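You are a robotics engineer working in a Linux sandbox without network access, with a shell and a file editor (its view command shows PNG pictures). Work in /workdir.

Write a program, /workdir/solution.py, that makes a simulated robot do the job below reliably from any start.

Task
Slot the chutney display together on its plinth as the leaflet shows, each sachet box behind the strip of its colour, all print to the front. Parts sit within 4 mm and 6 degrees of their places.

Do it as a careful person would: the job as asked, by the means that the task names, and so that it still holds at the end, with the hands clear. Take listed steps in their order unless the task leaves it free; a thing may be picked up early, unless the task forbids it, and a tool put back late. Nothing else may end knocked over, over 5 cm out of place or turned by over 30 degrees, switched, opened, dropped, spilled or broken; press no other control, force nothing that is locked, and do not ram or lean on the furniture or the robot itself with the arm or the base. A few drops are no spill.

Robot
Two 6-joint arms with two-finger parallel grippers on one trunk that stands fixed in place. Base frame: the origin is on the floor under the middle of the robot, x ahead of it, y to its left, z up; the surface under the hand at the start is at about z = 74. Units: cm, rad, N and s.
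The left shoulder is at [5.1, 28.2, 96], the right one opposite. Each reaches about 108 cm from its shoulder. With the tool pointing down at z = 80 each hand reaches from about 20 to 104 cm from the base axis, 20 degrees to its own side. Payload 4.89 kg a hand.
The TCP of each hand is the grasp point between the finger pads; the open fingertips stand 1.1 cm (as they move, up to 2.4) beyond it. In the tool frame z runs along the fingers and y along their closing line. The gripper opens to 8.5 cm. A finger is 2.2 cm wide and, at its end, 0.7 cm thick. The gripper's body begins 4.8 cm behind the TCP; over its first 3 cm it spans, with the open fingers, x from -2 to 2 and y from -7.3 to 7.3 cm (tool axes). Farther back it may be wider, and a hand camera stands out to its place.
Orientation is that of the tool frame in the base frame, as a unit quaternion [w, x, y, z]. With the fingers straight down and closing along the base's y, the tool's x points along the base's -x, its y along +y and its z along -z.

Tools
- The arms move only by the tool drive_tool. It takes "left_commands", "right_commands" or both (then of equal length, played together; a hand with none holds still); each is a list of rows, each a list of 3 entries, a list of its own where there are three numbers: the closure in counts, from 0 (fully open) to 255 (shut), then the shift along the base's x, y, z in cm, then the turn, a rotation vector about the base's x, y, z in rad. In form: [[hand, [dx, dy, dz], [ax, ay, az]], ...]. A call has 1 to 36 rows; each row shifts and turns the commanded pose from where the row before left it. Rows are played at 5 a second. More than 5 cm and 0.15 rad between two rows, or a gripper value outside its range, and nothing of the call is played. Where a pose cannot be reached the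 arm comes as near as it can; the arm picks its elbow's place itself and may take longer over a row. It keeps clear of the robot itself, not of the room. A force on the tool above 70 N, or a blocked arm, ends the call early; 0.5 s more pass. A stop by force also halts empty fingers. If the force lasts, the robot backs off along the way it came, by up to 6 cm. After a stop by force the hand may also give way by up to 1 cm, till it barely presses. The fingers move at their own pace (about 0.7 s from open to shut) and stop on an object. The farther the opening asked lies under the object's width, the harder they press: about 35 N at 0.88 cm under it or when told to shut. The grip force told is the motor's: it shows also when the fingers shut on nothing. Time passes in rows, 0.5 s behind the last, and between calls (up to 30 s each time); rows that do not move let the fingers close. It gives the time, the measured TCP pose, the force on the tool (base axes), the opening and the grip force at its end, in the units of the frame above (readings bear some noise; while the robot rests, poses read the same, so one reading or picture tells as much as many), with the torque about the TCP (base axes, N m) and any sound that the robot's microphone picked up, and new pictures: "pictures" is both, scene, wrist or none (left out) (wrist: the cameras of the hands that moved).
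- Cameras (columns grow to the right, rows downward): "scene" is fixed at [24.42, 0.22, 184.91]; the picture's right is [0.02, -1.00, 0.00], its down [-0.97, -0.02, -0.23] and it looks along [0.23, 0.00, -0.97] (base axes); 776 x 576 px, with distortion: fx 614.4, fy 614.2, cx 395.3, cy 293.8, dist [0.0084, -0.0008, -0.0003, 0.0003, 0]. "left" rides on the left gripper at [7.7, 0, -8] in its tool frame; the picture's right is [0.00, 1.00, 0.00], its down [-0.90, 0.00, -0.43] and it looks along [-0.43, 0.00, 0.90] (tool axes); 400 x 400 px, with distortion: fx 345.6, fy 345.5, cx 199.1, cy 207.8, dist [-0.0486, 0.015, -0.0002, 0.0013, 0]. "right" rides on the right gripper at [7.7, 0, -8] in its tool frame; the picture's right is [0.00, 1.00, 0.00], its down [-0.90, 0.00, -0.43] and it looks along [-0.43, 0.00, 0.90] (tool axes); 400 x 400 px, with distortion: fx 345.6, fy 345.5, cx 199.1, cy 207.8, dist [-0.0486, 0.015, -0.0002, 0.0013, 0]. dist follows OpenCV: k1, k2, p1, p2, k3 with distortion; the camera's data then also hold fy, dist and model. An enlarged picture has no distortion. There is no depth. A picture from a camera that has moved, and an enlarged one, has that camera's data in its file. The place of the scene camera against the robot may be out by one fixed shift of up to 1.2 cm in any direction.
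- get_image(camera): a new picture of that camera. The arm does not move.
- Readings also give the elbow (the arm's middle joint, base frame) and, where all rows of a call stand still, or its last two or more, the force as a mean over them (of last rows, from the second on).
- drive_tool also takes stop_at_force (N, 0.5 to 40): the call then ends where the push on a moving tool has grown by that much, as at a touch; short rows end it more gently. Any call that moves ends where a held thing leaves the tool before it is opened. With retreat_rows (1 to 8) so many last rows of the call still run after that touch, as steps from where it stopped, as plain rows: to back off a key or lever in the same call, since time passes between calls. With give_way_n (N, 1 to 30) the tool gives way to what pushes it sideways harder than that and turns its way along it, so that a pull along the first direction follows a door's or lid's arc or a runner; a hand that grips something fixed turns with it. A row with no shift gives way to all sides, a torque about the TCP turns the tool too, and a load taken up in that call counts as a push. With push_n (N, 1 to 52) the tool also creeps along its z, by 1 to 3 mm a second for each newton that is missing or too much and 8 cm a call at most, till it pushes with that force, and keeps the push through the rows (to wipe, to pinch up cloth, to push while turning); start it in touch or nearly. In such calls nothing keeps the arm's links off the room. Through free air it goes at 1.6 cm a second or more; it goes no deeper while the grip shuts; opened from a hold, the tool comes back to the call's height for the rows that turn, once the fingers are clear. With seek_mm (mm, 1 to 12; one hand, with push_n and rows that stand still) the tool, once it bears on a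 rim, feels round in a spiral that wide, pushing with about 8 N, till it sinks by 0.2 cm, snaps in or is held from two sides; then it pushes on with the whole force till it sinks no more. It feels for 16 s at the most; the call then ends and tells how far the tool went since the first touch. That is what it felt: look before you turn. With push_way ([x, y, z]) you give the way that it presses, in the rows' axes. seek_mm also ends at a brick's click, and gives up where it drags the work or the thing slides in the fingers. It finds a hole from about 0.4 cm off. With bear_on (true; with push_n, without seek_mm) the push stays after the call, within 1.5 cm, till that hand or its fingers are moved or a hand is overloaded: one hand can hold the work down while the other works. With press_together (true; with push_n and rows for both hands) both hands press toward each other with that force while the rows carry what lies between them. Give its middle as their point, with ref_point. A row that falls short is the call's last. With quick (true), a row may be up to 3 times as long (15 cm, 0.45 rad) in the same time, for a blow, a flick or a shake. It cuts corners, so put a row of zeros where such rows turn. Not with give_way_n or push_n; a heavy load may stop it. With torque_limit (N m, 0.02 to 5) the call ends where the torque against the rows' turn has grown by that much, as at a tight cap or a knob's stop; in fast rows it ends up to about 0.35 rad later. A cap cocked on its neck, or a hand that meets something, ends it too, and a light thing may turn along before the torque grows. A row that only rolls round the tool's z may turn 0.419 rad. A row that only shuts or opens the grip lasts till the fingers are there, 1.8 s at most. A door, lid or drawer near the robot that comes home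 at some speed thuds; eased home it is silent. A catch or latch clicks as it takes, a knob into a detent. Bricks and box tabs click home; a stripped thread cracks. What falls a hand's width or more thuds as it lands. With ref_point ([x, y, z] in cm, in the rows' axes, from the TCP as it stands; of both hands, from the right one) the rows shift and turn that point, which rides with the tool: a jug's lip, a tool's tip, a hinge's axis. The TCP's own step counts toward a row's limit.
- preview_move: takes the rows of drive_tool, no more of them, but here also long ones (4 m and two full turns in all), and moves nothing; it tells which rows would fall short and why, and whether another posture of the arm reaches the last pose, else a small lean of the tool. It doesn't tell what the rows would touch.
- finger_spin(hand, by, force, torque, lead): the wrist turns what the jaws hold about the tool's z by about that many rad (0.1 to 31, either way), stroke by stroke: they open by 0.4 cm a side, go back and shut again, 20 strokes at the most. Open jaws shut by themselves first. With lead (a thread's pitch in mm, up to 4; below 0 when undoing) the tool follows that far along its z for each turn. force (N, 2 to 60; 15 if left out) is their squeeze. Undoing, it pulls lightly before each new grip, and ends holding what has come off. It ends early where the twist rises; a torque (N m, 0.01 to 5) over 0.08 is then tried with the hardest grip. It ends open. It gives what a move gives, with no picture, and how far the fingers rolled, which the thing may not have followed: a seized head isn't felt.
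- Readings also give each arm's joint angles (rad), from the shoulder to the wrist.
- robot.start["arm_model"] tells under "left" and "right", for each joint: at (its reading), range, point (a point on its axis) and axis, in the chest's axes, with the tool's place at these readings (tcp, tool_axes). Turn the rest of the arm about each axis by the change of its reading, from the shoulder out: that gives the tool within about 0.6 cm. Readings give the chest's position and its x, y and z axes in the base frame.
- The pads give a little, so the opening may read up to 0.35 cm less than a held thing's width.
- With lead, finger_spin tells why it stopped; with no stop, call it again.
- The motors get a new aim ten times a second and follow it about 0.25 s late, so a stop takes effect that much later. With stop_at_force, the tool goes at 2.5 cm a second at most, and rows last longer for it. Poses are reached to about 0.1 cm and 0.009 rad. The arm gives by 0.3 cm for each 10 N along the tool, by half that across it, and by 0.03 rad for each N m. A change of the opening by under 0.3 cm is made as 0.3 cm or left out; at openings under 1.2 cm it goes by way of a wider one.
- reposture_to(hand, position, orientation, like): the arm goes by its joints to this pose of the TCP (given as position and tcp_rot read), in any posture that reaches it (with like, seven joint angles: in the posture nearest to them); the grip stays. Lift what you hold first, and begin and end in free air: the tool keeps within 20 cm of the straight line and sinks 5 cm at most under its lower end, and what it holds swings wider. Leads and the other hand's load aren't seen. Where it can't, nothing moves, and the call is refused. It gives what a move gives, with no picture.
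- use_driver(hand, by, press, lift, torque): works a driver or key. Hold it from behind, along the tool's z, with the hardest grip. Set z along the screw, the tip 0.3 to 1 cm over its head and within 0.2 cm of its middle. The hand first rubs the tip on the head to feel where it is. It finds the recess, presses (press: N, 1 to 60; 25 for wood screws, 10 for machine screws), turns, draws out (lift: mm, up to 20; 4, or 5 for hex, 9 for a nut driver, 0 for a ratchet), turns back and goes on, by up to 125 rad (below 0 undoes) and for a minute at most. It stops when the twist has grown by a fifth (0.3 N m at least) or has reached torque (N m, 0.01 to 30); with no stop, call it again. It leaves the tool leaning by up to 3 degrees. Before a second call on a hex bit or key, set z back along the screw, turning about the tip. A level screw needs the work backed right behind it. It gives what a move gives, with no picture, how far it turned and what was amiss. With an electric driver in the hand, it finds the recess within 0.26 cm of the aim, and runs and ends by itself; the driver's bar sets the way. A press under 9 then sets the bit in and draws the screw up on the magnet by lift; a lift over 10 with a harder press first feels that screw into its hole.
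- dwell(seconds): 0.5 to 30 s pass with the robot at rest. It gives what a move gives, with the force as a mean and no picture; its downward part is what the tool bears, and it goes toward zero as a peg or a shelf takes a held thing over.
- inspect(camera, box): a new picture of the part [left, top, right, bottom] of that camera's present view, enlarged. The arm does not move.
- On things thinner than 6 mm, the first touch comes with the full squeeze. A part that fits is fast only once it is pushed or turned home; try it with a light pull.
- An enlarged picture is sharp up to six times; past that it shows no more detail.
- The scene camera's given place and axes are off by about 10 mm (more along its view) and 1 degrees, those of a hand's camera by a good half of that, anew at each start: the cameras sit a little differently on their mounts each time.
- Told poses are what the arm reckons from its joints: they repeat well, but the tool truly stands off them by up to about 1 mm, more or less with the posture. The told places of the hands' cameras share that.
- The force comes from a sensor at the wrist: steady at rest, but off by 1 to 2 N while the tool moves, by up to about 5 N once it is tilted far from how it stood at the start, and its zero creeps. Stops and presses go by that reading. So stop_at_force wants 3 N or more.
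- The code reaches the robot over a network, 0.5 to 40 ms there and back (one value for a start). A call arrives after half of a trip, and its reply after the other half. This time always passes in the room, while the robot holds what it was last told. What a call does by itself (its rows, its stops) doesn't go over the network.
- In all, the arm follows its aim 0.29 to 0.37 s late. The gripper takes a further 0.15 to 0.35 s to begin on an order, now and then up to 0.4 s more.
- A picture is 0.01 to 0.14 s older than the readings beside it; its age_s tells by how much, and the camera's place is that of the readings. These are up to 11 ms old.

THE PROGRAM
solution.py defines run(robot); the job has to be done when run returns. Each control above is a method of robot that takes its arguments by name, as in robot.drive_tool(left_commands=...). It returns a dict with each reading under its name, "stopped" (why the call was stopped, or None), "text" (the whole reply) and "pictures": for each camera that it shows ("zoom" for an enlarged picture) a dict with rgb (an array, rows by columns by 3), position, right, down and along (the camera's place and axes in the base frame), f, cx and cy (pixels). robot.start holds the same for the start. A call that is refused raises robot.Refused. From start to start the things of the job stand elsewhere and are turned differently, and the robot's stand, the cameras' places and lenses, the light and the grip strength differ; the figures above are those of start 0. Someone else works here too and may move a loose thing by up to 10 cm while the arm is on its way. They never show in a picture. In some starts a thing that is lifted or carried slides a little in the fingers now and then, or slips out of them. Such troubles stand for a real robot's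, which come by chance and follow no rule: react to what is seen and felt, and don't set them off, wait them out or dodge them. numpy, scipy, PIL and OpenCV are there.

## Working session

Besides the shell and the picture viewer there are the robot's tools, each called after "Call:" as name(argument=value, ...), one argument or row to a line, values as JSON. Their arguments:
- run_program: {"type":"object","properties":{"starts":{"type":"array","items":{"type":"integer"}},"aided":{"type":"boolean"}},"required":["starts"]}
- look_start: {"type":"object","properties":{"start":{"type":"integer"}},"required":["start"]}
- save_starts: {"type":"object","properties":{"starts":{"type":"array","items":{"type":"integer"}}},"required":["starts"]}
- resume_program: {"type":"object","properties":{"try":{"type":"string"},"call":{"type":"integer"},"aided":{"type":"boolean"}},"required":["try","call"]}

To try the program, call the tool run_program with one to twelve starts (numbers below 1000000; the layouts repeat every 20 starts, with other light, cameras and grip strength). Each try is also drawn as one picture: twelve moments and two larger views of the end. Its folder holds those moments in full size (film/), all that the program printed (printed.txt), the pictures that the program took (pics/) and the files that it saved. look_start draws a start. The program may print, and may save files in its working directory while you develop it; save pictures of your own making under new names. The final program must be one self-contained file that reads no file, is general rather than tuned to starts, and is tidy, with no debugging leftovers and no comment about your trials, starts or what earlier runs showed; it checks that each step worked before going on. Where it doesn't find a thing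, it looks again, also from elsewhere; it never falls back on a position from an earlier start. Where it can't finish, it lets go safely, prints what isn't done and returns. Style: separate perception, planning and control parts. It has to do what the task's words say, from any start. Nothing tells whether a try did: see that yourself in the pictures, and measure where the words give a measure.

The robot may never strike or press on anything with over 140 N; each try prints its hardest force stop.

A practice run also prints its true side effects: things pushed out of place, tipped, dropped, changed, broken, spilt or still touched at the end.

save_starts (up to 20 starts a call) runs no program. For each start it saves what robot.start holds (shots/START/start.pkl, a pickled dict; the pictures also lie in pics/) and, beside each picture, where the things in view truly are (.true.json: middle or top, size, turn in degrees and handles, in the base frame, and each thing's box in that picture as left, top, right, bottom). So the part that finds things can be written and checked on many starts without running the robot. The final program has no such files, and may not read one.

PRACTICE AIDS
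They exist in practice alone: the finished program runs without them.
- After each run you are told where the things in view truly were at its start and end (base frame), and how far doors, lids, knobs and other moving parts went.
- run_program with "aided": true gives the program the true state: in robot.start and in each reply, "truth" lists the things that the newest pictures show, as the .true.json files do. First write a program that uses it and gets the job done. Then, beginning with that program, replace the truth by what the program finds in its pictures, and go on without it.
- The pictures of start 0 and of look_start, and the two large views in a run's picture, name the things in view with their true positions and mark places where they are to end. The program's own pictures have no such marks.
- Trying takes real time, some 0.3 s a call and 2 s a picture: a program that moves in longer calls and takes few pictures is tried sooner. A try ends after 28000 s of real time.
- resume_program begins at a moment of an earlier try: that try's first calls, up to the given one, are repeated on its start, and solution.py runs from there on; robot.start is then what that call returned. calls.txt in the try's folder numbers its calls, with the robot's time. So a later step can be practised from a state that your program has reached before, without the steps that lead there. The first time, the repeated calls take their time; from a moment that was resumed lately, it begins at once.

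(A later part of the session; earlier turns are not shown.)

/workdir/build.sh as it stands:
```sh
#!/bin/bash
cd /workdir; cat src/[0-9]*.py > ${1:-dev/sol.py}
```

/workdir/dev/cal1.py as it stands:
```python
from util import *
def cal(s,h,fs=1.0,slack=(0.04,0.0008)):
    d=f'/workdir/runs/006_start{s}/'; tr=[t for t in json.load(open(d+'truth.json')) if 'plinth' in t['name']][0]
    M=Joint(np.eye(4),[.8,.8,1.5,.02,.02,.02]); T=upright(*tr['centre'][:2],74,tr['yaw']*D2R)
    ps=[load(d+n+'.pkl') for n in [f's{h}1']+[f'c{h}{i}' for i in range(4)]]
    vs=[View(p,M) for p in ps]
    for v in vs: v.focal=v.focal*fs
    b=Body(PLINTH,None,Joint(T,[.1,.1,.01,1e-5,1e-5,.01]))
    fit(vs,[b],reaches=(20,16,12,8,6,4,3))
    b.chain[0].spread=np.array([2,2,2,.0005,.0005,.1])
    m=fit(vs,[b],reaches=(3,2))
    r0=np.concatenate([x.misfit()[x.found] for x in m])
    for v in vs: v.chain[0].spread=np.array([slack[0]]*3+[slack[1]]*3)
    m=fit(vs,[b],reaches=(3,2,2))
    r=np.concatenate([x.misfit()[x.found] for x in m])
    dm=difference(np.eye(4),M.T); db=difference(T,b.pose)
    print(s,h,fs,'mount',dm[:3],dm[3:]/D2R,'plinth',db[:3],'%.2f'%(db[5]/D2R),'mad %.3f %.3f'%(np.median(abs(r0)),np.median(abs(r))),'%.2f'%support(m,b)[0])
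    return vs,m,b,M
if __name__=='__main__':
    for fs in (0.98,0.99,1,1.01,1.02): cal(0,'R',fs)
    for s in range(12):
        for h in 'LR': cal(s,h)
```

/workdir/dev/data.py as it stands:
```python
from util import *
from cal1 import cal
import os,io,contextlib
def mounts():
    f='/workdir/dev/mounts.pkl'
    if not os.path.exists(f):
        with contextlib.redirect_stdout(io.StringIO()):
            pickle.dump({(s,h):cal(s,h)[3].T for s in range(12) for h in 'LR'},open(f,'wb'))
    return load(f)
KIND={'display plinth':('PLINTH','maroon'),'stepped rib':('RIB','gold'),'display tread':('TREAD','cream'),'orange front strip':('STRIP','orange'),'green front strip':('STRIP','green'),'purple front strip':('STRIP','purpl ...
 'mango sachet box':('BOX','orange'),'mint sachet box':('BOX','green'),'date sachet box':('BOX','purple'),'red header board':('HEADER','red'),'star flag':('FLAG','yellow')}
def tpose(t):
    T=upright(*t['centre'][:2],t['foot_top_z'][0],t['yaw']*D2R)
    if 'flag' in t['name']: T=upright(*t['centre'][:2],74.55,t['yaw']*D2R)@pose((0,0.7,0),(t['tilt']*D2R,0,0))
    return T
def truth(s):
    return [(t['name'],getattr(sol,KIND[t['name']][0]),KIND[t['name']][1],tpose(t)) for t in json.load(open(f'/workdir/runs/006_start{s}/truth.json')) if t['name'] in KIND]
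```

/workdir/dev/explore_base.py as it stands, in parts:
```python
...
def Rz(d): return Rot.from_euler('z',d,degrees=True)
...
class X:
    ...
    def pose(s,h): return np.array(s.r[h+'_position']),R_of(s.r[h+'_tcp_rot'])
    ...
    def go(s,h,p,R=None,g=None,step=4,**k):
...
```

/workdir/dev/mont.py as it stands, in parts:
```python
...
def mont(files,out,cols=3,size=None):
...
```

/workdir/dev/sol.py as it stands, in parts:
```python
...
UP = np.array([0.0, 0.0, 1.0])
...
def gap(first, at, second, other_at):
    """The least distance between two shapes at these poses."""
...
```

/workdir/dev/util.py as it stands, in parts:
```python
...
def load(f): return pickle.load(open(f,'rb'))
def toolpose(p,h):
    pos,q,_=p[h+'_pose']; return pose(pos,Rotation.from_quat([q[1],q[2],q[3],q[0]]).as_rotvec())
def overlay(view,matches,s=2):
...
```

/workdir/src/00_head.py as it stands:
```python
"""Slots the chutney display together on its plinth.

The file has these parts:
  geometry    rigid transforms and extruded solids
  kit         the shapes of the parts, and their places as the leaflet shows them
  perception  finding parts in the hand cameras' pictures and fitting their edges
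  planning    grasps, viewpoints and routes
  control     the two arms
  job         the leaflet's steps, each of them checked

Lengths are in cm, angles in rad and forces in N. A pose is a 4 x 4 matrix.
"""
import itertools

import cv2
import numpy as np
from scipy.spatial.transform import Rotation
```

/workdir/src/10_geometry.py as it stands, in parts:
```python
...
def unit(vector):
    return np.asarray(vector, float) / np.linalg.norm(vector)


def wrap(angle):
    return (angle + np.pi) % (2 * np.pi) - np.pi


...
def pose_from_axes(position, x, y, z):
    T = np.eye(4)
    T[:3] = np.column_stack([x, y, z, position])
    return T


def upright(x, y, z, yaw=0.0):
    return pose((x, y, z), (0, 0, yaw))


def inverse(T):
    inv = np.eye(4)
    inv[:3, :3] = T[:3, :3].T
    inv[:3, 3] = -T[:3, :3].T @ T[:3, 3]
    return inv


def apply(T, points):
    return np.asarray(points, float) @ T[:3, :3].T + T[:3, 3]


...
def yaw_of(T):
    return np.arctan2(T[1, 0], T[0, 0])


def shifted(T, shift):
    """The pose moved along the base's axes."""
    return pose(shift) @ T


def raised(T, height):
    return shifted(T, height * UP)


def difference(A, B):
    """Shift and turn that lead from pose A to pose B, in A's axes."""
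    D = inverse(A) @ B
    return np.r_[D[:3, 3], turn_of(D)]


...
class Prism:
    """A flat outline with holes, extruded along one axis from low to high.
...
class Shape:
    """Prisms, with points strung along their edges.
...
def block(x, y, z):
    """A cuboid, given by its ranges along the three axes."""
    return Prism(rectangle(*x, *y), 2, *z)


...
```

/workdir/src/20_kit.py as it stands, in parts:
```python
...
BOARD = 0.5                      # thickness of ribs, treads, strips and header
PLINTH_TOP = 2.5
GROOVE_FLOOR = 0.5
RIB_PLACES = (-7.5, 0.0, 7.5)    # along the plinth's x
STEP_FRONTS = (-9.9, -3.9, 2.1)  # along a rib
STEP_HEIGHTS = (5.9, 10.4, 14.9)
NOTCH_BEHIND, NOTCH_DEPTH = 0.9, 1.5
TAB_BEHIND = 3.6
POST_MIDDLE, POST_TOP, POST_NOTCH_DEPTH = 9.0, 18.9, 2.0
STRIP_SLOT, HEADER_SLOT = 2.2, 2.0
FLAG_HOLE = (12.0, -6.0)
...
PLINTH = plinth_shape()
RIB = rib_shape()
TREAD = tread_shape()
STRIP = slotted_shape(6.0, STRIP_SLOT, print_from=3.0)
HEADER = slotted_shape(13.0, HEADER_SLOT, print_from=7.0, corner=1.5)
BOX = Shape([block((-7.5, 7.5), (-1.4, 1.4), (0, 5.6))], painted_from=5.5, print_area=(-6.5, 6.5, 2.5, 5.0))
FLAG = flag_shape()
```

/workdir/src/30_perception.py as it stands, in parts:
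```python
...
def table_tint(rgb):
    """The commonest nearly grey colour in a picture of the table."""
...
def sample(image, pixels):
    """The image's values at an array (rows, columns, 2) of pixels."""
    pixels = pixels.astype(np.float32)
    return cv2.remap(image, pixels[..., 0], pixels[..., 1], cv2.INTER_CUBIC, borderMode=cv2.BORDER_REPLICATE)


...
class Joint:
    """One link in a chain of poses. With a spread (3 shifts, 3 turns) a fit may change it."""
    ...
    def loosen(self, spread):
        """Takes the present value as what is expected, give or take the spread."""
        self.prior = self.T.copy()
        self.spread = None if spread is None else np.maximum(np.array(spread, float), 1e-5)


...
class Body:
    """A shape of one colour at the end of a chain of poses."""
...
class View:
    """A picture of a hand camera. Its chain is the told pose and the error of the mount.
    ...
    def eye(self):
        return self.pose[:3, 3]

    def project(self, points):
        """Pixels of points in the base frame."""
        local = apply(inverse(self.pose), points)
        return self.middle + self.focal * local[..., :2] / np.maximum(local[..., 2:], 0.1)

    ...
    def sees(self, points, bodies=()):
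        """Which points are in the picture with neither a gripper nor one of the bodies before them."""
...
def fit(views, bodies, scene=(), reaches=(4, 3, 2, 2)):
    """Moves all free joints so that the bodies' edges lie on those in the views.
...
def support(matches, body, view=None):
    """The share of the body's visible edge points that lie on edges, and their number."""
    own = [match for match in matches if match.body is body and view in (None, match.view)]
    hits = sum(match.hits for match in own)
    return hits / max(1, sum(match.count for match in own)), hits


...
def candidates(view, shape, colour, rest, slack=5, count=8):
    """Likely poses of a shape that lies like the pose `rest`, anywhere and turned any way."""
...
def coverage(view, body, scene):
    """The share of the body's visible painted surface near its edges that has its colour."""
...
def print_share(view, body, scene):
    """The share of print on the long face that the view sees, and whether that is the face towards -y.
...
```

```bash
cd /workdir && cat dev/explore_base.py > solution.py && cat >> solution.py <<'E'
def run(robot):
    x=X(robot)
    def prev(h,p,R):
        p0,R0=x.pose(h); p=np.array(p,float); d=p+[0,0,22]-p0; w=(R*R0.inv()).as_rotvec()
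        return robot.preview_move(**{h+'_commands':[[0,list(d),list(w)],[0,[0,0,-22],[0,0,0]]]})['text'].replace('right hand would fall short:','')[:170]
    x.go('left',[45,35,112],D)
    for yaw in (96,-84):
      for y in (-38.8,-44):
        for t in (0,-15,15):
            print(yaw,y,t,prev('right',[27.9,y,77.3],Rot.from_euler('x',t,degrees=True)*Rz(yaw)*D))
    x.go('right',[55,-60,112],D)
    for yaw in (96,-84): print('L',yaw,prev('left',[27.9,-38.8,77.3],Rz(yaw)*D))
E
python3 - <<'E'
import json,glob,numpy as np
for k in range(20):
    T=set()
    for f in glob.glob(f'/workdir/shots/{k}/**/*.true.json',recursive=True):
        d=json.load(open(f)); d=d if isinstance(d,list) else d.get('things',d)
        for t in d:
            if t['name'] in('display tread','purple front strip'): T.add((round(float(np.hypot(t['centre'][0]-6,abs(t['centre'][1])-42)),1),t['name'][:6],*t['centre'][:2]))
    print(k,sorted(T)[:2])
E
```

```text
0 [(34.9, 'displa', 36.8, -25.5), (37.2, 'purple', 42.6, 35.6)]
1 [(37.2, 'displa', 42.5, -34.8), (38.4, 'purple', 41.7, 27.8)]
2 [(36.1, 'displa', 41.3, -34.5), (44.1, 'displa', 49.6, -35.1)]
3 [(32.2, 'displa', 35.5, -29.0), (33.9, 'purple', 38.6, 32.6)]
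4 [(40.2, 'displa', 42.3, -24.7), (41.9, 'purple', 46.9, 32.9)]
5 [(38.3, 'displa', 43.3, -33.1), (40.7, 'purple', 42.4, 23.7)]
6 [(21.9, 'displa', 27.9, -41.4), (30.2, 'displa', 36.2, -40.5)]
7 [(34.9, 'purple', 40.8, 44.5), (41.1, 'displa', 41.7, -21.7)]
8 [(41.9, 'displa', 46.5, -31.2), (49.4, 'purple', 53.7, 29.0)]
9 [(36.5, 'displa', 41.8, -35.1), (41.1, 'purple', 44.0, 26.4)]
10 [(35.6, 'displa', 40.3, -32.6), (40.6, 'purple', 45.4, 32.4)]
11 [(45.2, 'displa', 46.5, -21.9), (51.8, 'purple', 57.7, 38.1)]
12 [(42.2, 'displa', 47.1, -32.3), (50.3, 'displa', 55.4, -32.5)]
13 [(33.7, 'purple', 38.9, 34.8), (34.4, 'displa', 37.7, -28.6)]
14 [(43.6, 'purple', 49.3, 36.9), (47.2, 'displa', 45.9, -16.7)]
15 [(36.1, 'purple', 40.4, 30.9), (37.4, 'displa', 42.6, -34.2)]
16 [(35.1, 'displa', 40.0, -33.1), (40.4, 'purple', 41.0, 21.9)]
17 [(37.0, 'displa', 40.3, -28.2), (40.2, 'purple', 43.6, 27.7)]
18 [(42.7, 'purple', 48.2, 35.5), (44.4, 'displa', 47.8, -27.1)]
19 [(32.5, 'displa', 37.9, -35.6), (40.5, 'purple', 41.7, 22.9)]
```

Call:
run_program(
  starts=[6],
)

```text
start 6: the program ran to its end; ended at 5 s after 16 calls; force stops 0; side effects: none; picture: runs/008_start6/film.png
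truly, at the start (base frame, cm): display plinth middle [41.6, -11.3, 75.2], turned -91.0 degrees; stepped rib middle [49.9, 19.2, 84.0], turned -102.0 degrees; stepped rib middle [54.7, 18.2, 84.0], turned -102.0 degrees; stepped rib middle [59.6, 17.1, 84.0], turned -102.0 degrees; display tread middle [27.9, -41.4, 75.6], turned -84.0 degrees; orange front strip middle [35.2, 22.4, 77.6], turned -102.0 degrees; mango sachet box middle [52.7, -35.1, 76.8], turned -89.0 degrees; display tread middle [36.2, -40.5, 75.6], turned -84.0 degrees; green front strip middle [40.1, 21.4, 77.6], turned -102.0 degrees; mint sachet box middle [25.0, -7.2, 76.8], turned -94.0 degrees; display tread middle [44.4, -39.6, 75.6], turned -84.0 degrees; purple front strip middle [30.3, 23.5, 77.6], turned -102.0 degrees; date sachet box middle [57.5, -37.0, 76.8], turned -90.0 degrees; red header board middle [45.0, 20.3, 81.1], turned -102.0 degrees; star flag middle [51.0, -51.4, 85.2], turned -88.0 degrees; flag foot middle [51.6, -51.4, 75.5], turned -88.0 degrees
truly, at the end (base frame, cm): display plinth middle [41.6, -11.3, 75.2], turned -91.0 degrees; stepped rib middle [49.9, 19.2, 84.0], turned -102.0 degrees; stepped rib middle [54.7, 18.2, 84.0], turned -102.0 degrees; stepped rib middle [59.6, 17.1, 84.0], turned -102.0 degrees; display tread middle [27.9, -41.4, 75.6], turned -84.0 degrees; orange front strip middle [35.2, 22.4, 77.6], turned -102.0 degrees; mango sachet box middle [52.7, -35.1, 76.8], turned -89.0 degrees; display tread middle [36.2, -40.5, 75.6], turned -84.0 degrees; green front strip middle [40.1, 21.4, 77.6], turned -102.0 degrees; mint sachet box middle [25.0, -7.2, 76.8], turned -94.0 degrees; display tread middle [44.4, -39.6, 75.6], turned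 -84.0 degrees; purple front strip middle [30.3, 23.5, 77.6], turned -102.0 degrees; date sachet box middle [57.5, -37.0, 76.8], turned -90.0 degrees; red header board middle [45.0, 20.3, 81.1], turned -102.0 degrees; star flag middle [51.0, -51.4, 85.2], turned -88.0 degrees; coriander sauce bottle middle [43.8, -64.2, 84.2], turned -140.0 degrees
left t 2.8 at [ 45.04  35.01 111.99] err [ 0.04  0.01 -0.01] [0. 0. 0.] F [0.1, 0.1, -0.2] T [0.0, 0.02, 0.01] w 8.52 0.0
96 -38.8 0  row 2 (row 2: the arm would meet the robot's body; short by 8.0 cm and 0.0 rad; another posture of the arm reaches the last pose)
96 -38.8 -15  row 2 (row 2: the arm would meet the robot's body; short by 7.7 cm and 0.0 rad; another posture of the arm reaches the last pose)
96 -38.8 15  row 2 (row 2: the arm would meet the robot's body; short by 17.7 cm and 0.0 rad; another posture of the arm reaches the last pose)
96 -44 0  row 2 (row 2: the arm would meet the robot's body; short by 8.1 cm and 0.0 rad; another posture of the arm reaches the last pose)
96 -44 -15  row 2 (row 2: the arm would meet the robot's body; short by 9.8 cm and 0.0 rad; another posture of the arm reaches the last pose)
96 -44 15  row 2 (row 2: the arm would meet the robot's body; short by 5.2 cm and 0.0 rad; no clear posture reaches the last pose from here; it does with the tool turned by [-0.262
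-84 -38.8 0  row 2 (row 2: the arm would meet the robot's body; short by 8.0 cm and 0.0 rad; another posture of the arm reaches the last pose)
-84 -38.8 -15  row 2 (row 2: the arm would meet the robot's body; short by 7.7 cm and 0.0 rad; another posture of the arm reaches the last pose)
-84 -38.8 15  row 2 (row 2: the arm would meet the robot's body; short by 17.6 cm and 0.0 rad; another posture of the arm reaches the last pose)
-84 -44 0  row 2 (row 2: the arm would meet the robot's body; short by 8.1 cm and 0.0 rad; another posture of the arm reaches the last pose)
-84 -44 -15  row 2 (row 2: the arm would meet the robot's body; short by 9.8 cm and 0.0 rad; another posture of the arm reaches the last pose)
-84 -44 15  row 2 (row 2: the arm would meet the robot's body; short by 5.2 cm and 0.0 rad; another posture of the arm reaches the last pose)
right t 5.4 at [ 54.97 -60.01 112.04] err [-0.03 -0.01  0.04] [0.    0.002 0.   ] F [0.2, 0.5, 0.1] T [-0.08, 0.01, 0.0] w 8.52 0.1
L 96 left hand would fall short: row 2 (row 2: the arm would meet the other arm; short by 7.3 cm and 0.0 rad; no clear posture reaches the last pose from here; it does with th
L -84 left hand would fall short: row 2 (row 2: the arm would meet the other arm; short by 7.3 cm and 0.0 rad; no clear posture reaches the last pose from here; it does with th
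```

```bash
cd /workdir && cat dev/explore_base.py > solution.py && cat >> solution.py <<'E'
def run(robot):
    x=X(robot)
    def prev(h,p,R):
        p0,R0=x.pose(h); p=np.array(p,float); d=p+[0,0,22]-p0; w=(R*R0.inv()).as_rotvec()
        return robot.preview_move(**{h+'_commands':[[0,list(d),list(w)],[0,[0,0,-22],[0,0,0]]]})['text'].split('would')[-1][:60]
    x.go('left',[45,35,112],D)
    for y in (-38.8,-44):
        for t in (3,5,7,10,15):
            print(y,t,prev('right',[27.9,y,77.3],Rot.from_euler('y',t,degrees=True)*Rz(96)*D))
        for t in (-40,-30,30,40):
            print(y,'x',t,prev('right',[27.9,y,77.3],Rot.from_euler('x',t,degrees=True)*Rz(96)*D))
    for park in ([55,-60,125],[45,-80,118],[25,-85,118]):
        x.go('right',park,D)
        for yaw in (96,-84): print('L',yaw,prev('left',[27.9,-38.8,77.3],Rz(yaw)*D))
E
```

```text
(no output)
```

Call:
run_program(
  starts=[6],
)

```text
start 6: the program ran to its end; ended at 11 s after 28 calls; force stops 0; side effects: none; picture: runs/009_start6/film.png
truly, at the start (base frame, cm): display plinth middle [41.6, -11.3, 75.2], turned -91.0 degrees; stepped rib middle [49.9, 19.2, 84.0], turned -102.0 degrees; stepped rib middle [54.7, 18.2, 84.0], turned -102.0 degrees; stepped rib middle [59.6, 17.1, 84.0], turned -102.0 degrees; display tread middle [27.9, -41.4, 75.6], turned -84.0 degrees; orange front strip middle [35.2, 22.4, 77.6], turned -102.0 degrees; mango sachet box middle [52.7, -35.1, 76.8], turned -89.0 degrees; display tread middle [36.2, -40.5, 75.6], turned -84.0 degrees; green front strip middle [40.1, 21.4, 77.6], turned -102.0 degrees; mint sachet box middle [25.0, -7.2, 76.8], turned -94.0 degrees; display tread middle [44.4, -39.6, 75.6], turned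 -84.0 degrees; purple front strip middle [30.3, 23.5, 77.6], turned -102.0 degrees; date sachet box middle [57.5, -37.0, 76.8], turned -90.0 degrees; red header board middle [45.0, 20.3, 81.1], turned -102.0 degrees; star flag middle [51.0, -51.4, 85.2], turned -88.0 degrees; flag foot middle [51.6, -51.4, 75.5], turned -88.0 degrees
truly, at the end (base frame, cm): display plinth middle [41.6, -11.3, 75.2], turned -91.0 degrees; stepped rib middle [49.9, 19.2, 84.0], turned -102.0 degrees; stepped rib middle [54.7, 18.2, 84.0], turned -102.0 degrees; stepped rib middle [59.6, 17.1, 84.0], turned -102.0 degrees; display tread middle [27.9, -41.4, 75.6], turned -84.0 degrees; orange front strip middle [35.2, 22.4, 77.6], turned -102.0 degrees; display tread middle [36.2, -40.5, 75.6], turned -84.0 degrees; green front strip middle [40.1, 21.4, 77.6], turned -102.0 degrees; display tread middle [44.4, -39.6, 75.6], turned -84.0 degrees; purple front strip middle [30.3, 23.5, 77.6], turned -102.0 degrees; red header board middle [45.0, 20.3, 81.1], turned -102.0 degrees; star flag middle [51.0, -51.4, 85.2], turned -88.0 degrees; valve ball middle [51.0, 43.0, 78.4], turned -90.0 degrees; pump spring middle [51.0, 48.5, 77.4], turned -90.0 degrees; red pump head middle [37.7, 44.0, 75.3], turned -90.0 degrees; coriander sauce bottle middle [36.2, -71.8, 84.2], turned -100.0 degrees
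left t 2.8 at [ 45.04  35.01 111.99] err [ 0.04  0.01 -0.01] [0. 0. 0.] F [0.1, 0.1, -0.2] T [0.0, 0.02, 0.01] w 8.52 0.0
-38.8 3  meet the robot's body; short by 6.3 cm and 0.0 rad; another
-38.8 5  meet the robot's body; short by 5.2 cm and 0.0 rad; no clea
-38.8 7  meet the robot's body; short by 4.0 cm and 0.0 rad; no clea
-38.8 10  meet the robot's body; short by 1.8 cm and 0.0 rad; no clea
-38.8 15 every row is in reach
-38.8 x -40 every row is in reach
-38.8 x -30  meet the robot's body; short by 4.8 cm and 0.0 rad; no clea
-38.8 x 30  meet the robot's body; short by 1.5 cm and 0.14 rad; no cle
-38.8 x 40  meet the robot's body; short by 2.4 cm and 0.227 rad; no cl
-44 3  meet the robot's body; short by 6.6 cm and 0.0 rad; another
-44 5  meet the robot's body; short by 5.4 cm and 0.0 rad; no clea
-44 7  meet the robot's body; short by 4.3 cm and 0.0 rad; no clea
-44 10  meet the robot's body; short by 2.2 cm and 0.0 rad; no clea
-44 15 every row is in reach
-44 x -40  meet the robot's body; short by 9.6 cm and 0.0 rad; no clea
-44 x -30  meet the robot's body; short by 10.2 cm and 0.0 rad; anothe
-44 x 30  meet the robot's body; short by 21.6 cm and 0.0 rad; no cle
-44 x 40  meet the robot's body; short by 0.8 cm and 0.07 rad; anothe
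right t 5.9 at [ 54.99 -60.08 124.95] err [-0.01 -0.08 -0.05] [0.    0.002 0.   ] F [-0.2, -0.2, 0.1] T [0.0, -0.03, -0.01] w 8.52 0.1
L 96  meet the other arm; short by 0.9 cm and 0.017 rad; no clear
L -84  meet the other arm; short by 0.9 cm and 0.017 rad; no clear
right t 8.2 at [ 44.96 -79.95 117.98] err [-0.04  0.05 -0.02] [0.002 0.    0.   ] F [0.1, -0.6, 0.7] T [0.08, 0.02, -0.01] w 8.52 0.0
L 96  meet the other arm; short by 10.8 cm and 0.244 rad; no clea
L -84  meet the other arm; short by 12.5 cm and 0.227 rad; no clea
right t 10.5 at [ 25.04 -84.96 118.  ] err [0.04 0.04 0.  ] [0.002 0.    0.002] F [0.7, 0.1, 0.0] T [-0.03, 0.08, -0.01] w 8.52 0.0
L 96  meet the other arm; short by 9.3 cm and 0.209 rad; no clear
L -84  meet the other arm; short by 9.9 cm and 0.175 rad; no clear
```

```bash
cd /workdir && python3 - <<'E'
h=open('src/00_head.py').read()
h=h.replace("import itertools\n","import functools\nimport itertools\nfrom dataclasses import dataclass\n")
open('src/00_head.py','w').write(h)
k=open('src/20_kit.py').read()
k+='''

@dataclass(frozen=True, eq=False)
class Kind:
    """What is common to parts of one shape, and how they are handled."""
    shape: Shape
    rest: float       # height of its foot over the table where it is stored
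    grip: tuple       # where the fingertips go; a negative x is mirrored to the side away from the camera
    width: float      # between the pads
    squeeze: float    # how far under that width the fingers are sent
    entry: float      # how high over its place it may first touch the display
    push: float       # the force at which setting it down is stopped


RIBS = Kind(RIB, 0.6, (3.3, 0, 11.6), BOARD, BOARD, 2.0, 12)
TREADS = Kind(TREAD, 1.4, (-2.6, 0, -0.4), 4.6, 0.45, 0.6, 9)
STRIPS = Kind(STRIP, 0.6, (0, 0, 4.55), BOARD, BOARD, 3.7, 10)
BOXES = Kind(BOX, 0.0, (0, 0, 3.9), 2.8, 0.25, 2.3, 5)
HEADERS = Kind(HEADER, 0.6, (0, 0, 9.7), BOARD, BOARD, 4.0, 10)
FLAGS = Kind(FLAG, 0.55, (0, -0.15, 15.8), 1.1, 0.9, 2.0, 8)


@dataclass(frozen=True, eq=False)
class Part:
    name: str
    kind: Kind
    colour: str
    place: np.ndarray  # in the plinth's frame


def leaflet_steps():
    """The parts in the leaflet's order."""
    tiers = [(name, colour, front, GROOVE_FLOOR + height) for name, colour, front, height
             in zip(("lowest", "middle", "top"), ("orange", "green", "purple"), STEP_FRONTS, STEP_HEIGHTS)]
    parts = [Part(f"{name} rib", RIBS, "gold", upright(x, 0, GROOVE_FLOOR, np.pi / 2))
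             for name, x in zip(("left", "middle", "right"), RIB_PLACES)]
    parts += [Part(f"{name} tread", TREADS, "cream", upright(0, y + TAB_BEHIND, z)) for name, _, y, z in tiers]
    parts += [Part(f"{colour} strip", STRIPS, colour, upright(0, y + NOTCH_BEHIND, z - NOTCH_DEPTH - STRIP_SLOT))
              for _, colour, y, z in tiers]
    parts += [Part(f"{colour} box", BOXES, colour, upright(0, y + TAB_BEHIND, z + BOARD)) for _, colour, y, z in tiers]
    header_foot = GROOVE_FLOOR + POST_TOP - POST_NOTCH_DEPTH - HEADER_SLOT
    parts.append(Part("header", HEADERS, "red", upright(0, POST_MIDDLE, header_foot)))
    parts.append(Part("flag", FLAGS, "yellow", upright(*FLAG_HOLE, GROOVE_FLOOR)))
    return parts


PARTS = leaflet_steps()
HALF_TURN = upright(0, 0, 0, np.pi)
'''
open('src/20_kit.py','w').write(k)
p=open('src/30_perception.py').read()
p+='''

def lies_loose(shape):
    """How far a first guess at the pose of a part that stands somewhere may be out."""
    lean = 0.002 if shape in (TREAD, BOX) else 0.04
    return [1.0, 1.0, 0.08, lean, 0.02 if shape is FLAG else 0.002, 0.1]


def confirmed(views, matches, body, scene):
    """Whether each view bears the fitted body out by its edges and its colour."""
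    for view in views:
        share, hits = support(matches, body, view)
        if share < 0.6 or hits < 15 or coverage(view, body, scene) < 0.72:
            return False
    return True


def find(view, shape, colour, rest, scene, wanted=1):
    """Up to `wanted` bodies of this kind that the view shows and that are not in the scene yet."""
    guesses = [Body(shape, colour, Joint(T, lies_loose(shape)))
               for T in candidates(view, shape, colour, rest, count=8 * wanted)]
    found = []
    while len(found) < wanted:
        known = list(scene) + found
        guesses = [guess for guess in guesses
                   if view.sees(apply(guess.pose, shape.points[shape.painted])).mean() > 0.7
                   and not any(np.linalg.norm(guess.centre - other.centre) < 2.5 for other in known)]
        rated = []
        for guess in guesses:
            matches = fit([view], [guess], known, (7, 5, 3, 2))
            share, hits = support(matches, guess)
            apart = all(np.linalg.norm(guess.centre - other.centre) > 2.5 for other in known)
            if apart and share > 0.7 and hits > 35 and confirmed([view], matches, guess, known):
                rated.append((share * hits, guess))
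        if not rated:
            break
        found.append(max(rated, key=lambda entry: entry[0])[1])
    return found


def face_plinth_forward(view, plinth):
    """Turns the plinth's pose round if its flag hole shows at the opposite corner."""
    holes = np.array([[apply(plinth.pose @ turn, (FLAG_HOLE[0] + dx, FLAG_HOLE[1], PLINTH_TOP - 0.1))
                       for dx in (0, -2.2)] for turn in (np.eye(4), HALF_TURN)])
    brightness = sample(view.hsv[..., 2], view.project(holes))
    darkening = np.where(view.sees(holes[:, 0]), brightness[:, 0] / np.maximum(brightness[:, 1], 1), 0.75)
    if darkening[1] < darkening[0]:
        plinth.chain[0].T = plinth.pose @ HALF_TURN


def calibrate(views, mount, plinth):
    """Fits a camera's mount and the plinth to views from all round. Returns whether they agree."""
    mount.loosen([0.8, 0.8, 1.5, 0.02, 0.02, 0.02])
    plinth.chain[0].loosen([2, 2, 0.5, 0.0005, 0.0005, 0.1])
    fit(views, [plinth], reaches=(30, 24, 18, 14, 10, 8, 6, 4, 3))
    for view in views:
        view.chain[0].loosen([0.04] * 3 + [0.0008] * 3)
    matches = fit(views, [plinth], reaches=(3, 2, 2))
    mount.loosen(None)
    return all(support(matches, plinth, view)[0] > 0.75 for view in views)
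'''
open('src/30_perception.py','w').write(p)
E
./build.sh && cat > dev/ts2.py <<'E'
from data import *
import sys
Ms=mounts()
for s in map(int,sys.argv[1:]):
  tr=truth(s); L=lambda n:load(f'runs/006_start{s}/{n}.pkl'); t=time.time()
  tint={h:table_tint(L(f's{h}1')['rgb']) for h in 'LR'}; M={h:Joint(np.eye(4)) for h in 'LR'}
  v=View(L('sR1'),M['R'],tint=tint['R'])
  best=None
  for T in candidates(v,PLINTH,'maroon',upright(0,0,74),slack=9,count=4):
      b=Body(PLINTH,'maroon',Joint(T,[2,2,2,.02,.02,.1])); m=fit([v],[b],reaches=(16,12,8,5,3,2)); sp,h=support(m,b)
      if best is None or sp*h>best[0]: best=(sp*h,sp,b)
  b=best[2]; face_plinth_forward(v,b); pl=Body(PLINTH,'maroon',Joint(upright(*b.pose[:2,3],74,yaw_of(b.pose))))
  Tt=[x[3] for x in tr if x[1] is PLINTH][0]; o=['%d pl %.2f %s'%(s,best[1],difference(Tt,pl.pose)[[0,1,5]])]
  for h in 'RL':
      vs=[View(L(n),M[h],tint=tint[h]) for n in [f's{h}1']+[f'c{h}{i}' for i in range(4)]]
      ok=calibrate(vs,M[h],pl); o.append('%s %.2f'%(ok,np.abs(difference(Ms[s,h],M[h].T)).max()))
  scene=[pl]; need={}
  for p in PARTS: need[p.kind,p.colour]=need.get((p.kind,p.colour),0)+1
  for n in ['sR0','sR2','sR1','sL0','sL2','sL1']:
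      v=View(L(n),M[n[1]],tint=tint[n[1]])
      for (k,c),w in need.items():
          if w:
              for b in find(v,k.shape,c,upright(0,0,74+k.rest),scene,w):
                  need[k,c]-=1; scene.append(b); sh=k.shape
                  e=min([np.linalg.norm(apply(Tt,sh.centre)-b.centre)+ (5*(abs(wrap(yaw_of(Tt)-yaw_of(b.pose)))>.1 and sh is RIB)) for nm,s2,c2,Tt in tr if s2 is sh and c2==c]+[99])
                  pr=print_share(v,b,scene) if sh.print_area else 0
                  o.append('%s%s%s'%(c[:2],'(%.1f %s)'%(e,n) if e>.3 else '',':%.2f'%pr[0] if pr else ''))
  print(*o,'MISSING',[c for (k,c),w in need.items() if w],'%.0fs'%(time.time()-t),flush=True)
E
(python3 dev/ts2.py 0 1 2 3 4 5 > /tmp/a.txt 2>&1 & python3 dev/ts2.py 6 7 8 9 10 11 > /tmp/b.txt 2>&1; wait; cat /tmp/a.txt /tmp/b.txt)
```

```text
0 pl 0.98 [-0.43 -0.81  0.02] True 0.02 True 0.01 cr cr cr or:0.27 pu:0.36 re(70.3 sR0) ye:0.09 gr go(8.6 sL0) or:0.16 gr:0.29 pu:0.25 go go MISSING [] 16s
1 pl 0.94 [0.51 0.65 0.  ] True 0.01 True 0.01 cr cr cr or:0.30 pu:0.23 re(54.5 sR0) gr(0.4 sR1) go(0.5 sL0) go or:0.12 gr:0.23 pu:0.15 go MISSING ['yellow'] 15s
2 pl 0.94 [-0.49 -0.52  0.01] True 0.01 True 0.01 cr cr cr or:0.27 gr pu:0.16 re(61.8 sR0) ye:0.04 or(0.4 sL0):0.19 gr(0.4 sL0):0.13 pu(0.3 sL0):0.25 go go go(17.3 sL2) MISSING [] 15s
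3 pl 0.94 [ 0.3  -1.2  -0.01] True 0.01 True 0.02 cr cr cr or:0.27 pu:0.22 re(68.1 sR0) ye:0.07 go go go(18.3 sL0) or:0.11 gr:0.16 pu gr(27.0 sL0):0.00 MISSING [] 14s
4 pl 0.95 [-0.05  0.02  0.01] True 0.01 True 0.01 cr cr cr or:0.24 pu:0.26 re(66.1 sR0) ye(0.4 sR0):0.02 gr or:0.22 gr(0.3 sL0):0.26 pu:0.38 go go go MISSING [] 14s
5 pl 0.95 [-0.25  0.89 -0.01] True 0.00 True 0.02 cr cr cr or:0.26 pu:0.33 re(54.8 sR0) ye:0.03 gr go(0.4 sL0) go or:0.12 gr:0.19 pu:0.17 go MISSING [] 13s
6 pl 1.00 [ 0.16 -0.82 -0.  ] True 0.01 True 0.00 cr cr cr or:0.15 pu:0.29 or gr:0.10 pu re:0.27 go go go MISSING ['green', 'yellow'] 17s
7 pl 0.93 [ 0.86  0.97 -0.01] True 0.03 True 0.02 cr cr cr or:0.20 pu:0.29 re(68.5 sR0) ye:0.02 gr go(0.3 sL0) or(0.3 sL0):0.11 gr(0.4 sL0):0.18 pu go go MISSING [] 14s
8 pl 0.93 [-1.18  0.15 -0.  ] True 0.00 True 0.00 cr cr cr or:0.25 pu:0.27 re(63.8 sR0) or(0.3 sL0):0.19 gr(0.4 sL0):0.21 pu:0.52 go go go(19.2 sL2) gr:0.03 MISSING ['yellow'] 17s
9 pl 0.93 [0.48 0.33 0.01] True 0.00 True 0.03 cr cr cr or:0.32 pu:0.33 re(56.7 sR0) gr or:0.14 gr:0.23 pu:0.22 go go go MISSING ['yellow'] 15s
10 pl 0.93 [-0.35  0.88 -0.01] True 0.03 True 0.00 cr cr cr or:0.27 pu:0.39 re(58.1 sR0) ye:0.07 gr or:0.13 gr:0.23 pu:0.21 go go go MISSING [] 14s
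11 pl 0.86 [ 0.26  0.98 -0.01] True 0.02 True 0.01 cr cr cr or:0.18 pu(0.9 sR0):0.16 ye:0.01 gr(33.1 sR1):0.11 gr:0.14 re(48.4 sR1) or(0.4 sL0):0.18 pu:0.45 go go MISSING ['gold'] 13s
```

```bash
cd /workdir && cat > src/40_planning.py <<'E'


# ======================================================================================
# Planning
# ======================================================================================

FULLY_OPEN = 8.53
POINTING_DOWN = pose(turn=(0, np.pi, 0))
CAMERA_PLACE = np.array([7.7, 0.0, -8.0])
CAMERA_SLANT = np.radians(25.5)  # between the camera's line of sight and the fingers
CAMERA = Shape([block((6.3, 10.5), (-2.0, 2.0), (-12.0, -6.8))], spacing=1.0)
STAND_SLOT_DEPTH, STAND_SLOT_PLAY = 1.4, 0.15


def finger_reach(opening):
    """How far the fingertips stand beyond the TCP."""
    return np.interp(opening, (3.5, 4.6, 5.8, FULLY_OPEN), (2.4, 2.25, 2.0, 1.2))


@functools.lru_cache(maxsize=None)
def gripper_shape(opening):
    """The gripper in the tool frame."""
    pad, tip = opening / 2, finger_reach(opening)
    knuckle, level = min(6.4 + 0.3 * pad, 7.2), -6.0 - 0.6 * pad
    finger = np.array([(pad, tip), (pad + 0.65, tip), (pad + 0.7, tip - 0.55), (pad + 1.3, tip - 0.7),
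                       (pad + 1.3, tip - 3.6), (pad, tip - 3.6)])
    link = np.array([(pad, tip - 3.6), (pad + 1.3, tip - 3.6), (pad + 3.0, tip - 4.3), (knuckle, level),
                     (knuckle, level - 0.8), (3.5, -9.5), (0.4, -8.0)])
    prisms = [Prism(outline * (side, 1), 0, -half, half)
              for outline, half in ((finger, 1.1), (link, 1.95)) for side in (1, -1)]
    return Shape(prisms + [block((-2, 2), (-3, 3), (-7.5, -4.8)), block((-3.8, 3.8), (-4.3, 4.3), (-26, -7.5))])


def tool_pose(position, heading=0.0, tilt=(0.0, 0.0)):
    """The tool pointing down with its camera looking along the heading, then tilted about a level axis."""
    return pose(position, (*tilt, 0)) @ upright(0, 0, 0, heading) @ POINTING_DOWN


def tool_angles(T):
    """The heading and the tilt of a tool pose, as one array."""
    axis = np.cross(-UP, T[:3, 2])
    tilt = axis / max(np.linalg.norm(axis), 1e-9) * np.arccos(np.clip(-T[2, 2], -1, 1))
    return np.r_[yaw_of(pose(turn=-tilt) @ T @ POINTING_DOWN), tilt[:2]]


def viewpoint(target, heading, slant, distance, floor):
    """The tool pose whose camera looks at the target, slanted from the vertical along the heading.

    It stands farther off than the distance where the fingers would else be lower than the floor.
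    """
    across = np.array([np.sin(heading), -np.cos(heading)])
    T = tool_pose((0, 0, 0), heading, across * (slant - CAMERA_SLANT))
    sight = np.array([np.sin(slant) * np.cos(heading), np.sin(slant) * np.sin(heading), -np.cos(slant)])
    from_camera = -T[:3, :3] @ CAMERA_PLACE
    distance = max(distance, (floor + 2 - target[2] - from_camera[2]) / np.cos(slant))
    return shifted(T, target - distance * sight + from_camera)


def inspection_poses(body, floor):
    """Tool poses that show a part's top and one of its long faces, best first."""
    heading = wrap(2 * yaw_of(body.pose) + np.pi) / 2
    choices = ((0, 22), (0, 16), (0, -20), (40, 25), (-40, 25), (90, 10), (-90, 10))
    return [viewpoint(body.centre, heading + np.radians(turn), np.radians(slant), 34, floor) for turn, slant in choices]


def watching_poses(side, part, place, plinth_yaw, floor):
    """Tool poses from which the arm on this side sees a part go into its place, best first."""
    target = apply(place, part.kind.shape.centre * (1, 1, 0.6)) + 0.5 * part.kind.entry * UP
    slant = np.radians(58 if part.kind in (HEADERS, FLAGS) else 50)
    angles = (72, 85, 95) if part.kind is RIBS else (48, 60, 72, 85)
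    return [viewpoint(target, plinth_yaw + np.pi / 2 - side * np.radians(angle), slant, distance, floor)
            for distance in (42, 48) for angle in angles]


@dataclass
class Grasp:
    tool: np.ndarray     # the tool's pose
    in_hand: np.ndarray  # the part's pose in the tool frame once it is gripped
    opening: float
    room: float = 0.0    # between the hand and the nearest other part


def grip_pose(kind, camera_end):
    """The tool's pose in the part's frame, with the camera over its +x (1) or -x (-1) end."""
    x, y, z = kind.grip
    position = (x * camera_end if x < 0 else x, y, z + finger_reach(kind.width))
    return pose_from_axes(position, (camera_end, 0, 0), (0, -camera_end, 0), -UP)


def leaning_in_stand(angle):
    """How a board moves when it is leaned against the rim of its slot in the stand."""
    rim = np.array([0, -np.sign(angle) * BOARD / 2, STAND_SLOT_DEPTH])
    return pose(rim + (0, -np.sign(angle) * STAND_SLOT_PLAY, 0), (angle, 0, 0)) @ pose(-rim)


def room_for_hand(tool, opening, obstacles):
    shapes = (gripper_shape(opening), CAMERA)
    return min([gap(shape, tool, body.shape, body.pose) for body in obstacles for shape in shapes], default=np.inf)


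def plan_grasps(kind, body, place, obstacles, side):
    """Ways for the arm on this side to take the body from above and set it at the place, best first.

    Of those with room enough, the plainest comes first, with the camera away from the other arm.
    """
    still = np.eye(4)
    if kind is BOXES:
        ways = [(3.9, still, 0.0)] + [(3.3, still, aside) for aside in (0.0, -0.1, 0.1)]
    elif kind is STRIPS:
        ways = [(3.0, leaning_in_stand(np.radians(angle)), 0.0) for angle in (0, 9, -9)]
    else:
        ways = [(round(kind.width + (1.3 if kind is TREADS else 2.2), 1), still, 0.0)]
    rated = []
    for rank, (opening, lean, aside) in enumerate(ways):
        for end in (1, -1):
            grip = grip_pose(kind, end)
            tool = body.pose @ lean @ pose((0, aside, 0)) @ grip
            if max(abs(tool_angles(T)[0]) for T in (tool, place @ grip)) < np.radians(160):
                grasp = Grasp(tool, inverse(grip), opening, room_for_hand(tool, opening, obstacles))
                inward = side * (place @ grip)[1, 0] < -0.5
                rated.append(((-min(grasp.room, 0.45), rank, inward), grasp))
    return [grasp for _, grasp in sorted(rated, key=lambda entry: entry[0])]


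def highest_near(start, end, radius, obstacles):
    """The highest point of the obstacles within a radius of a level path."""
    way = end[:2] - start[:2]
    highest = -np.inf
    for body in obstacles:
        points = apply(body.pose, body.shape.points)
        share = np.clip((points[:, :2] - start[:2]) @ way / max(way @ way, 1e-9), 0, 1)
        near = np.linalg.norm(points[:, :2] - start[:2] - share[:, None] * way, axis=1) < radius
        highest = points[near, 2].max(initial=highest)
    return highest


def route(start, goal, height):
    """Poses that lead up to the height, across, and down to the goal."""
    height = max(height, start[2, 3], goal[2, 3])
    return [raised(start, height - start[2, 3]), raised(goal, height - goal[2, 3]), goal]


def steps_between(start, goal, pace):
    """Tool poses from start to goal, at most `pace` apart; the heading never passes the wrist's limit."""
    a, b = (np.r_[T[:3, 3], tool_angles(T)] for T in (start, goal))
    count = int(np.ceil(max(np.linalg.norm((b - a)[:3]) / pace, np.linalg.norm((b - a)[3:]) / 0.12) - 1e-6))
    return [tool_pose(p[:3], p[3], p[4:]) for p in np.linspace(a, b, count + 1)[1:]]
E
python3 - <<'E'
p=open('/workdir/src/30_perception.py').read()
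a=p.index('def find('); b=p.index('def face_plinth_forward')
p=p[:a]+'''def well_shown(view, body):
    """Whether most of the body is in the picture, and more of it than an edge."""
    shape = body.shape
    eye = unit(apply(inverse(body.pose), view.eye) - shape.centre)
    size = shape.upper - shape.lower
    breadth = np.abs(eye) @ (size.prod() / size) / size.max()
    return breadth > 1.2 and view.sees(apply(body.pose, shape.points[shape.painted])).mean() > 0.75


def find(view, kinds, scene):
    """The bodies that the view shows and that are not in the scene yet, the clearest first.

    kinds lists (shape, colour, resting pose, how many at the most).
    """
    guesses = {Body(shape, colour, Joint(T, lies_loose(shape))): most
               for shape, colour, rest, most in kinds for T in candidates(view, shape, colour, rest, count=8 * most)}
    found, rating = [], {}
    while True:
        known = list(scene) + found
        for guess in list(guesses):
            if guess not in rating:
                matches = fit([view], [guess], known, (7, 5, 3, 2))
                share, hits = support(matches, guess)
                good = hits > 35 and well_shown(view, guess) and confirmed([view], matches, guess, known)
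                rating[guess] = share * (1 - 10 / hits) if good else 0
            alike = sum(other.shape is guess.shape and other.colour == guess.colour for other in found)
            if alike >= guesses[guess] or any(overlaps(guess, other) for other in known):
                del guesses[guess]
        best = max(guesses, key=rating.get, default=None)
        if best is None or rating[best] < 0.68:
            return found
        found.append(best)
        rating = {guess: rating[guess] for guess in guesses if np.linalg.norm(guess.centre - best.centre) > 20}


def overlaps(first, second):
    """Whether two bodies claim the same room."""
    if np.linalg.norm(first.centre - second.centre) > first.shape.radius + second.shape.radius:
        return False
    points = apply(inverse(second.pose) @ first.pose, first.shape.points)
    return np.mean(second.shape.distance(points) < 0.6) > 0.15


'''+p[b:]
open('/workdir/src/30_perception.py','w').write(p)
t=open('/workdir/dev/ts2.py').read()
a=t.index("      v=View(L(n),M[n[1]]"); b=t.index("                  e=min(")
t=t[:a]+"""      pp=L(n); v=View(pp,M[n[1]],[Body(gripper_shape(8.5),None,Joint(toolpose(pp,pp['cam'])))],tint=tint[n[1]])
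      for b in find(v,[(k.shape,c,upright(0,0,74+k.rest),w) for (k,c),w in need.items() if w],scene):
                  c=b.colour; sh=b.shape; k=[k for k,_ in need if k.shape is sh][0]
                  need[k,c]-=1; scene.append(b)
"""+t[b:]
t=t.replace("if e>.3","if e>.5")
open('/workdir/dev/ts2.py','w').write(t)
E
./build.sh; (python3 dev/ts2.py 0 1 2 3 4 5 > /tmp/a.txt 2>&1 & python3 dev/ts2.py 6 7 8 9 10 11 > /tmp/b.txt 2>&1; wait; cat /tmp/a.txt /tmp/b.txt | sed 's/pl.*True//')
```

```text
0  0.01 cr cr or:0.27 pu:0.36 ye:0.09 cr gr re:0.25 gr:0.29 pu:0.25 or:0.16 go go go MISSING [] 20s
1  0.01 or:0.30 cr cr pu:0.23 cr pu:0.16 re:0.29 or:0.12 gr:0.23 go go go MISSING ['green', 'yellow'] 21s
2  0.01 or:0.27 cr cr pu:0.16 gr ye:0.03 cr or:0.19 re:0.29 pu:0.25 gr:0.13 go go go MISSING [] 21s
3  0.02 cr or:0.27 cr pu:0.22 cr ye:0.07 pu re:0.29 or:0.11 gr:0.16 go go go MISSING ['green'] 21s
4  0.01 or:0.24 cr cr pu:0.26 cr ye:0.03 gr re:0.28 go go gr:0.26 or:0.22 pu:0.38 go MISSING [] 21s
5  0.02 cr cr or:0.26 pu:0.33 cr gr pu:0.17 re:0.24 or:0.12 gr:0.19 go go go MISSING ['yellow'] 20s
6  0.00 cr cr or:0.15 cr pu:0.28 or re:0.27 go gr:0.10 go go MISSING ['purple', 'green', 'yellow'] 19s
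7  0.02 cr cr or:0.20 pu:0.30 cr gr pu or:0.11 re:0.30 go gr:0.18 go go MISSING ['yellow'] 19s
8  0.00 or:0.25 cr pu:0.27 cr cr ye:0.10 or:0.19 gr:0.21 pu:0.52 re:0.25 go go gr:0.03 MISSING ['gold'] 23s
9  0.03 or:0.32 cr cr pu:0.33 cr ye:0.15 gr gr:0.24 re:0.26 pu:0.22 or:0.14 go go go MISSING [] 21s
10  0.00 or:0.27 cr cr pu:0.39 cr ye:0.07 re:0.29 or:0.13 gr:0.23 pu:0.21 go go go MISSING ['green'] 22s
11  0.01 cr cr or:0.18 pu:0.19 cr ye:0.01 gr:0.14 pu:0.45 gr:0.25 re:0.28 or:0.18 go go MISSING ['gold'] 19s
```

```bash
cd /workdir && ls src && ./build.sh && cat > /tmp/d.py <<'E'
import sys; sys.path.insert(0,'/workdir/dev')
from data import *
Ms=mounts(); out=[]
for s,n,sh,c,z in [(1,'sR1',BOX,'green',74),(10,'sR1',BOX,'green',74),(1,'sR0',FLAG,'yellow',74.55),(5,'sR0',FLAG,'yellow',74.55),(7,'sR0',FLAG,'yellow',74.55),(11,'sL2',RIB,'gold',74.6)]:
    pp=load(f'runs/006_start{s}/{n}.pkl'); h=n[1]
    v=View(pp,Joint(Ms[s,h]),[Body(gripper_shape(8.5),None,Joint(toolpose(pp,pp['cam'])))],tint=table_tint(load(f'runs/006_start{s}/s{h}1.pkl')['rgb']))
    o=[]; ms=[]
    for T in candidates(v,sh,c,upright(0,0,z)):
        b=Body(sh,c,Joint(T,lies_loose(sh))); m=fit([v],[b],reaches=(7,5,3,2)); sp,hits=support(m,b); o.append('%.2f/%d/%.2f/%d'%(sp,hits,coverage(v,b,[]),well_shown(v,b))); ms.append((sp*hits,m))
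    print(s,c,*o); im=overlay(v,max(ms,key=lambda x:x[0])[1],2) if ms else overlay(v,[],2); out.append(cv2.resize(im,(460,460),interpolation=cv2.INTER_AREA))
mont(out,'/tmp/m.png',3)
E
python3 /tmp/d.py
```

```text
00_head.py
10_geometry.py
20_kit.py
30_perception.py
40_planning.py
1 green 0.70/58/1.00/1 0.69/57/1.00/1 0.40/33/0.42/1 0.47/39/0.85/1 0.67/56/1.00/1 0.43/36/0.69/1 0.34/27/0.56/1 0.48/40/0.57/1
10 green 0.76/63/1.00/1 0.59/49/0.75/1 0.67/56/1.00/1 0.46/33/0.81/1 0.49/41/0.79/1 0.18/13/0.50/1 0.40/33/0.64/1 0.40/29/0.69/1
1 yellow 0.34/38/0.40/0 0.20/21/0.20/1 0.24/26/0.28/0 0.23/26/0.18/1 0.24/24/0.18/1 0.40/40/0.38/0 0.34/35/0.27/1 0.19/22/0.22/1
5 yellow 0.44/40/0.67/0 0.53/31/0.72/0 0.34/37/0.58/0 0.40/28/0.38/0 0.51/41/0.93/0 0.39/39/0.73/0 0.43/35/0.54/0 0.67/34/0.42/0
7 yellow 0.41/40/0.34/0 0.28/29/0.28/0 0.34/36/0.17/1 0.37/44/0.14/1 0.31/38/0.14/1
11 gold 0.43/66/1.00/1 0.47/76/1.00/1 0.42/66/0.95/0 0.54/79/0.94/0 0.79/196/0.94/1 0.48/76/0.99/1 0.47/74/1.00/1 0.44/72/1.00/1
```

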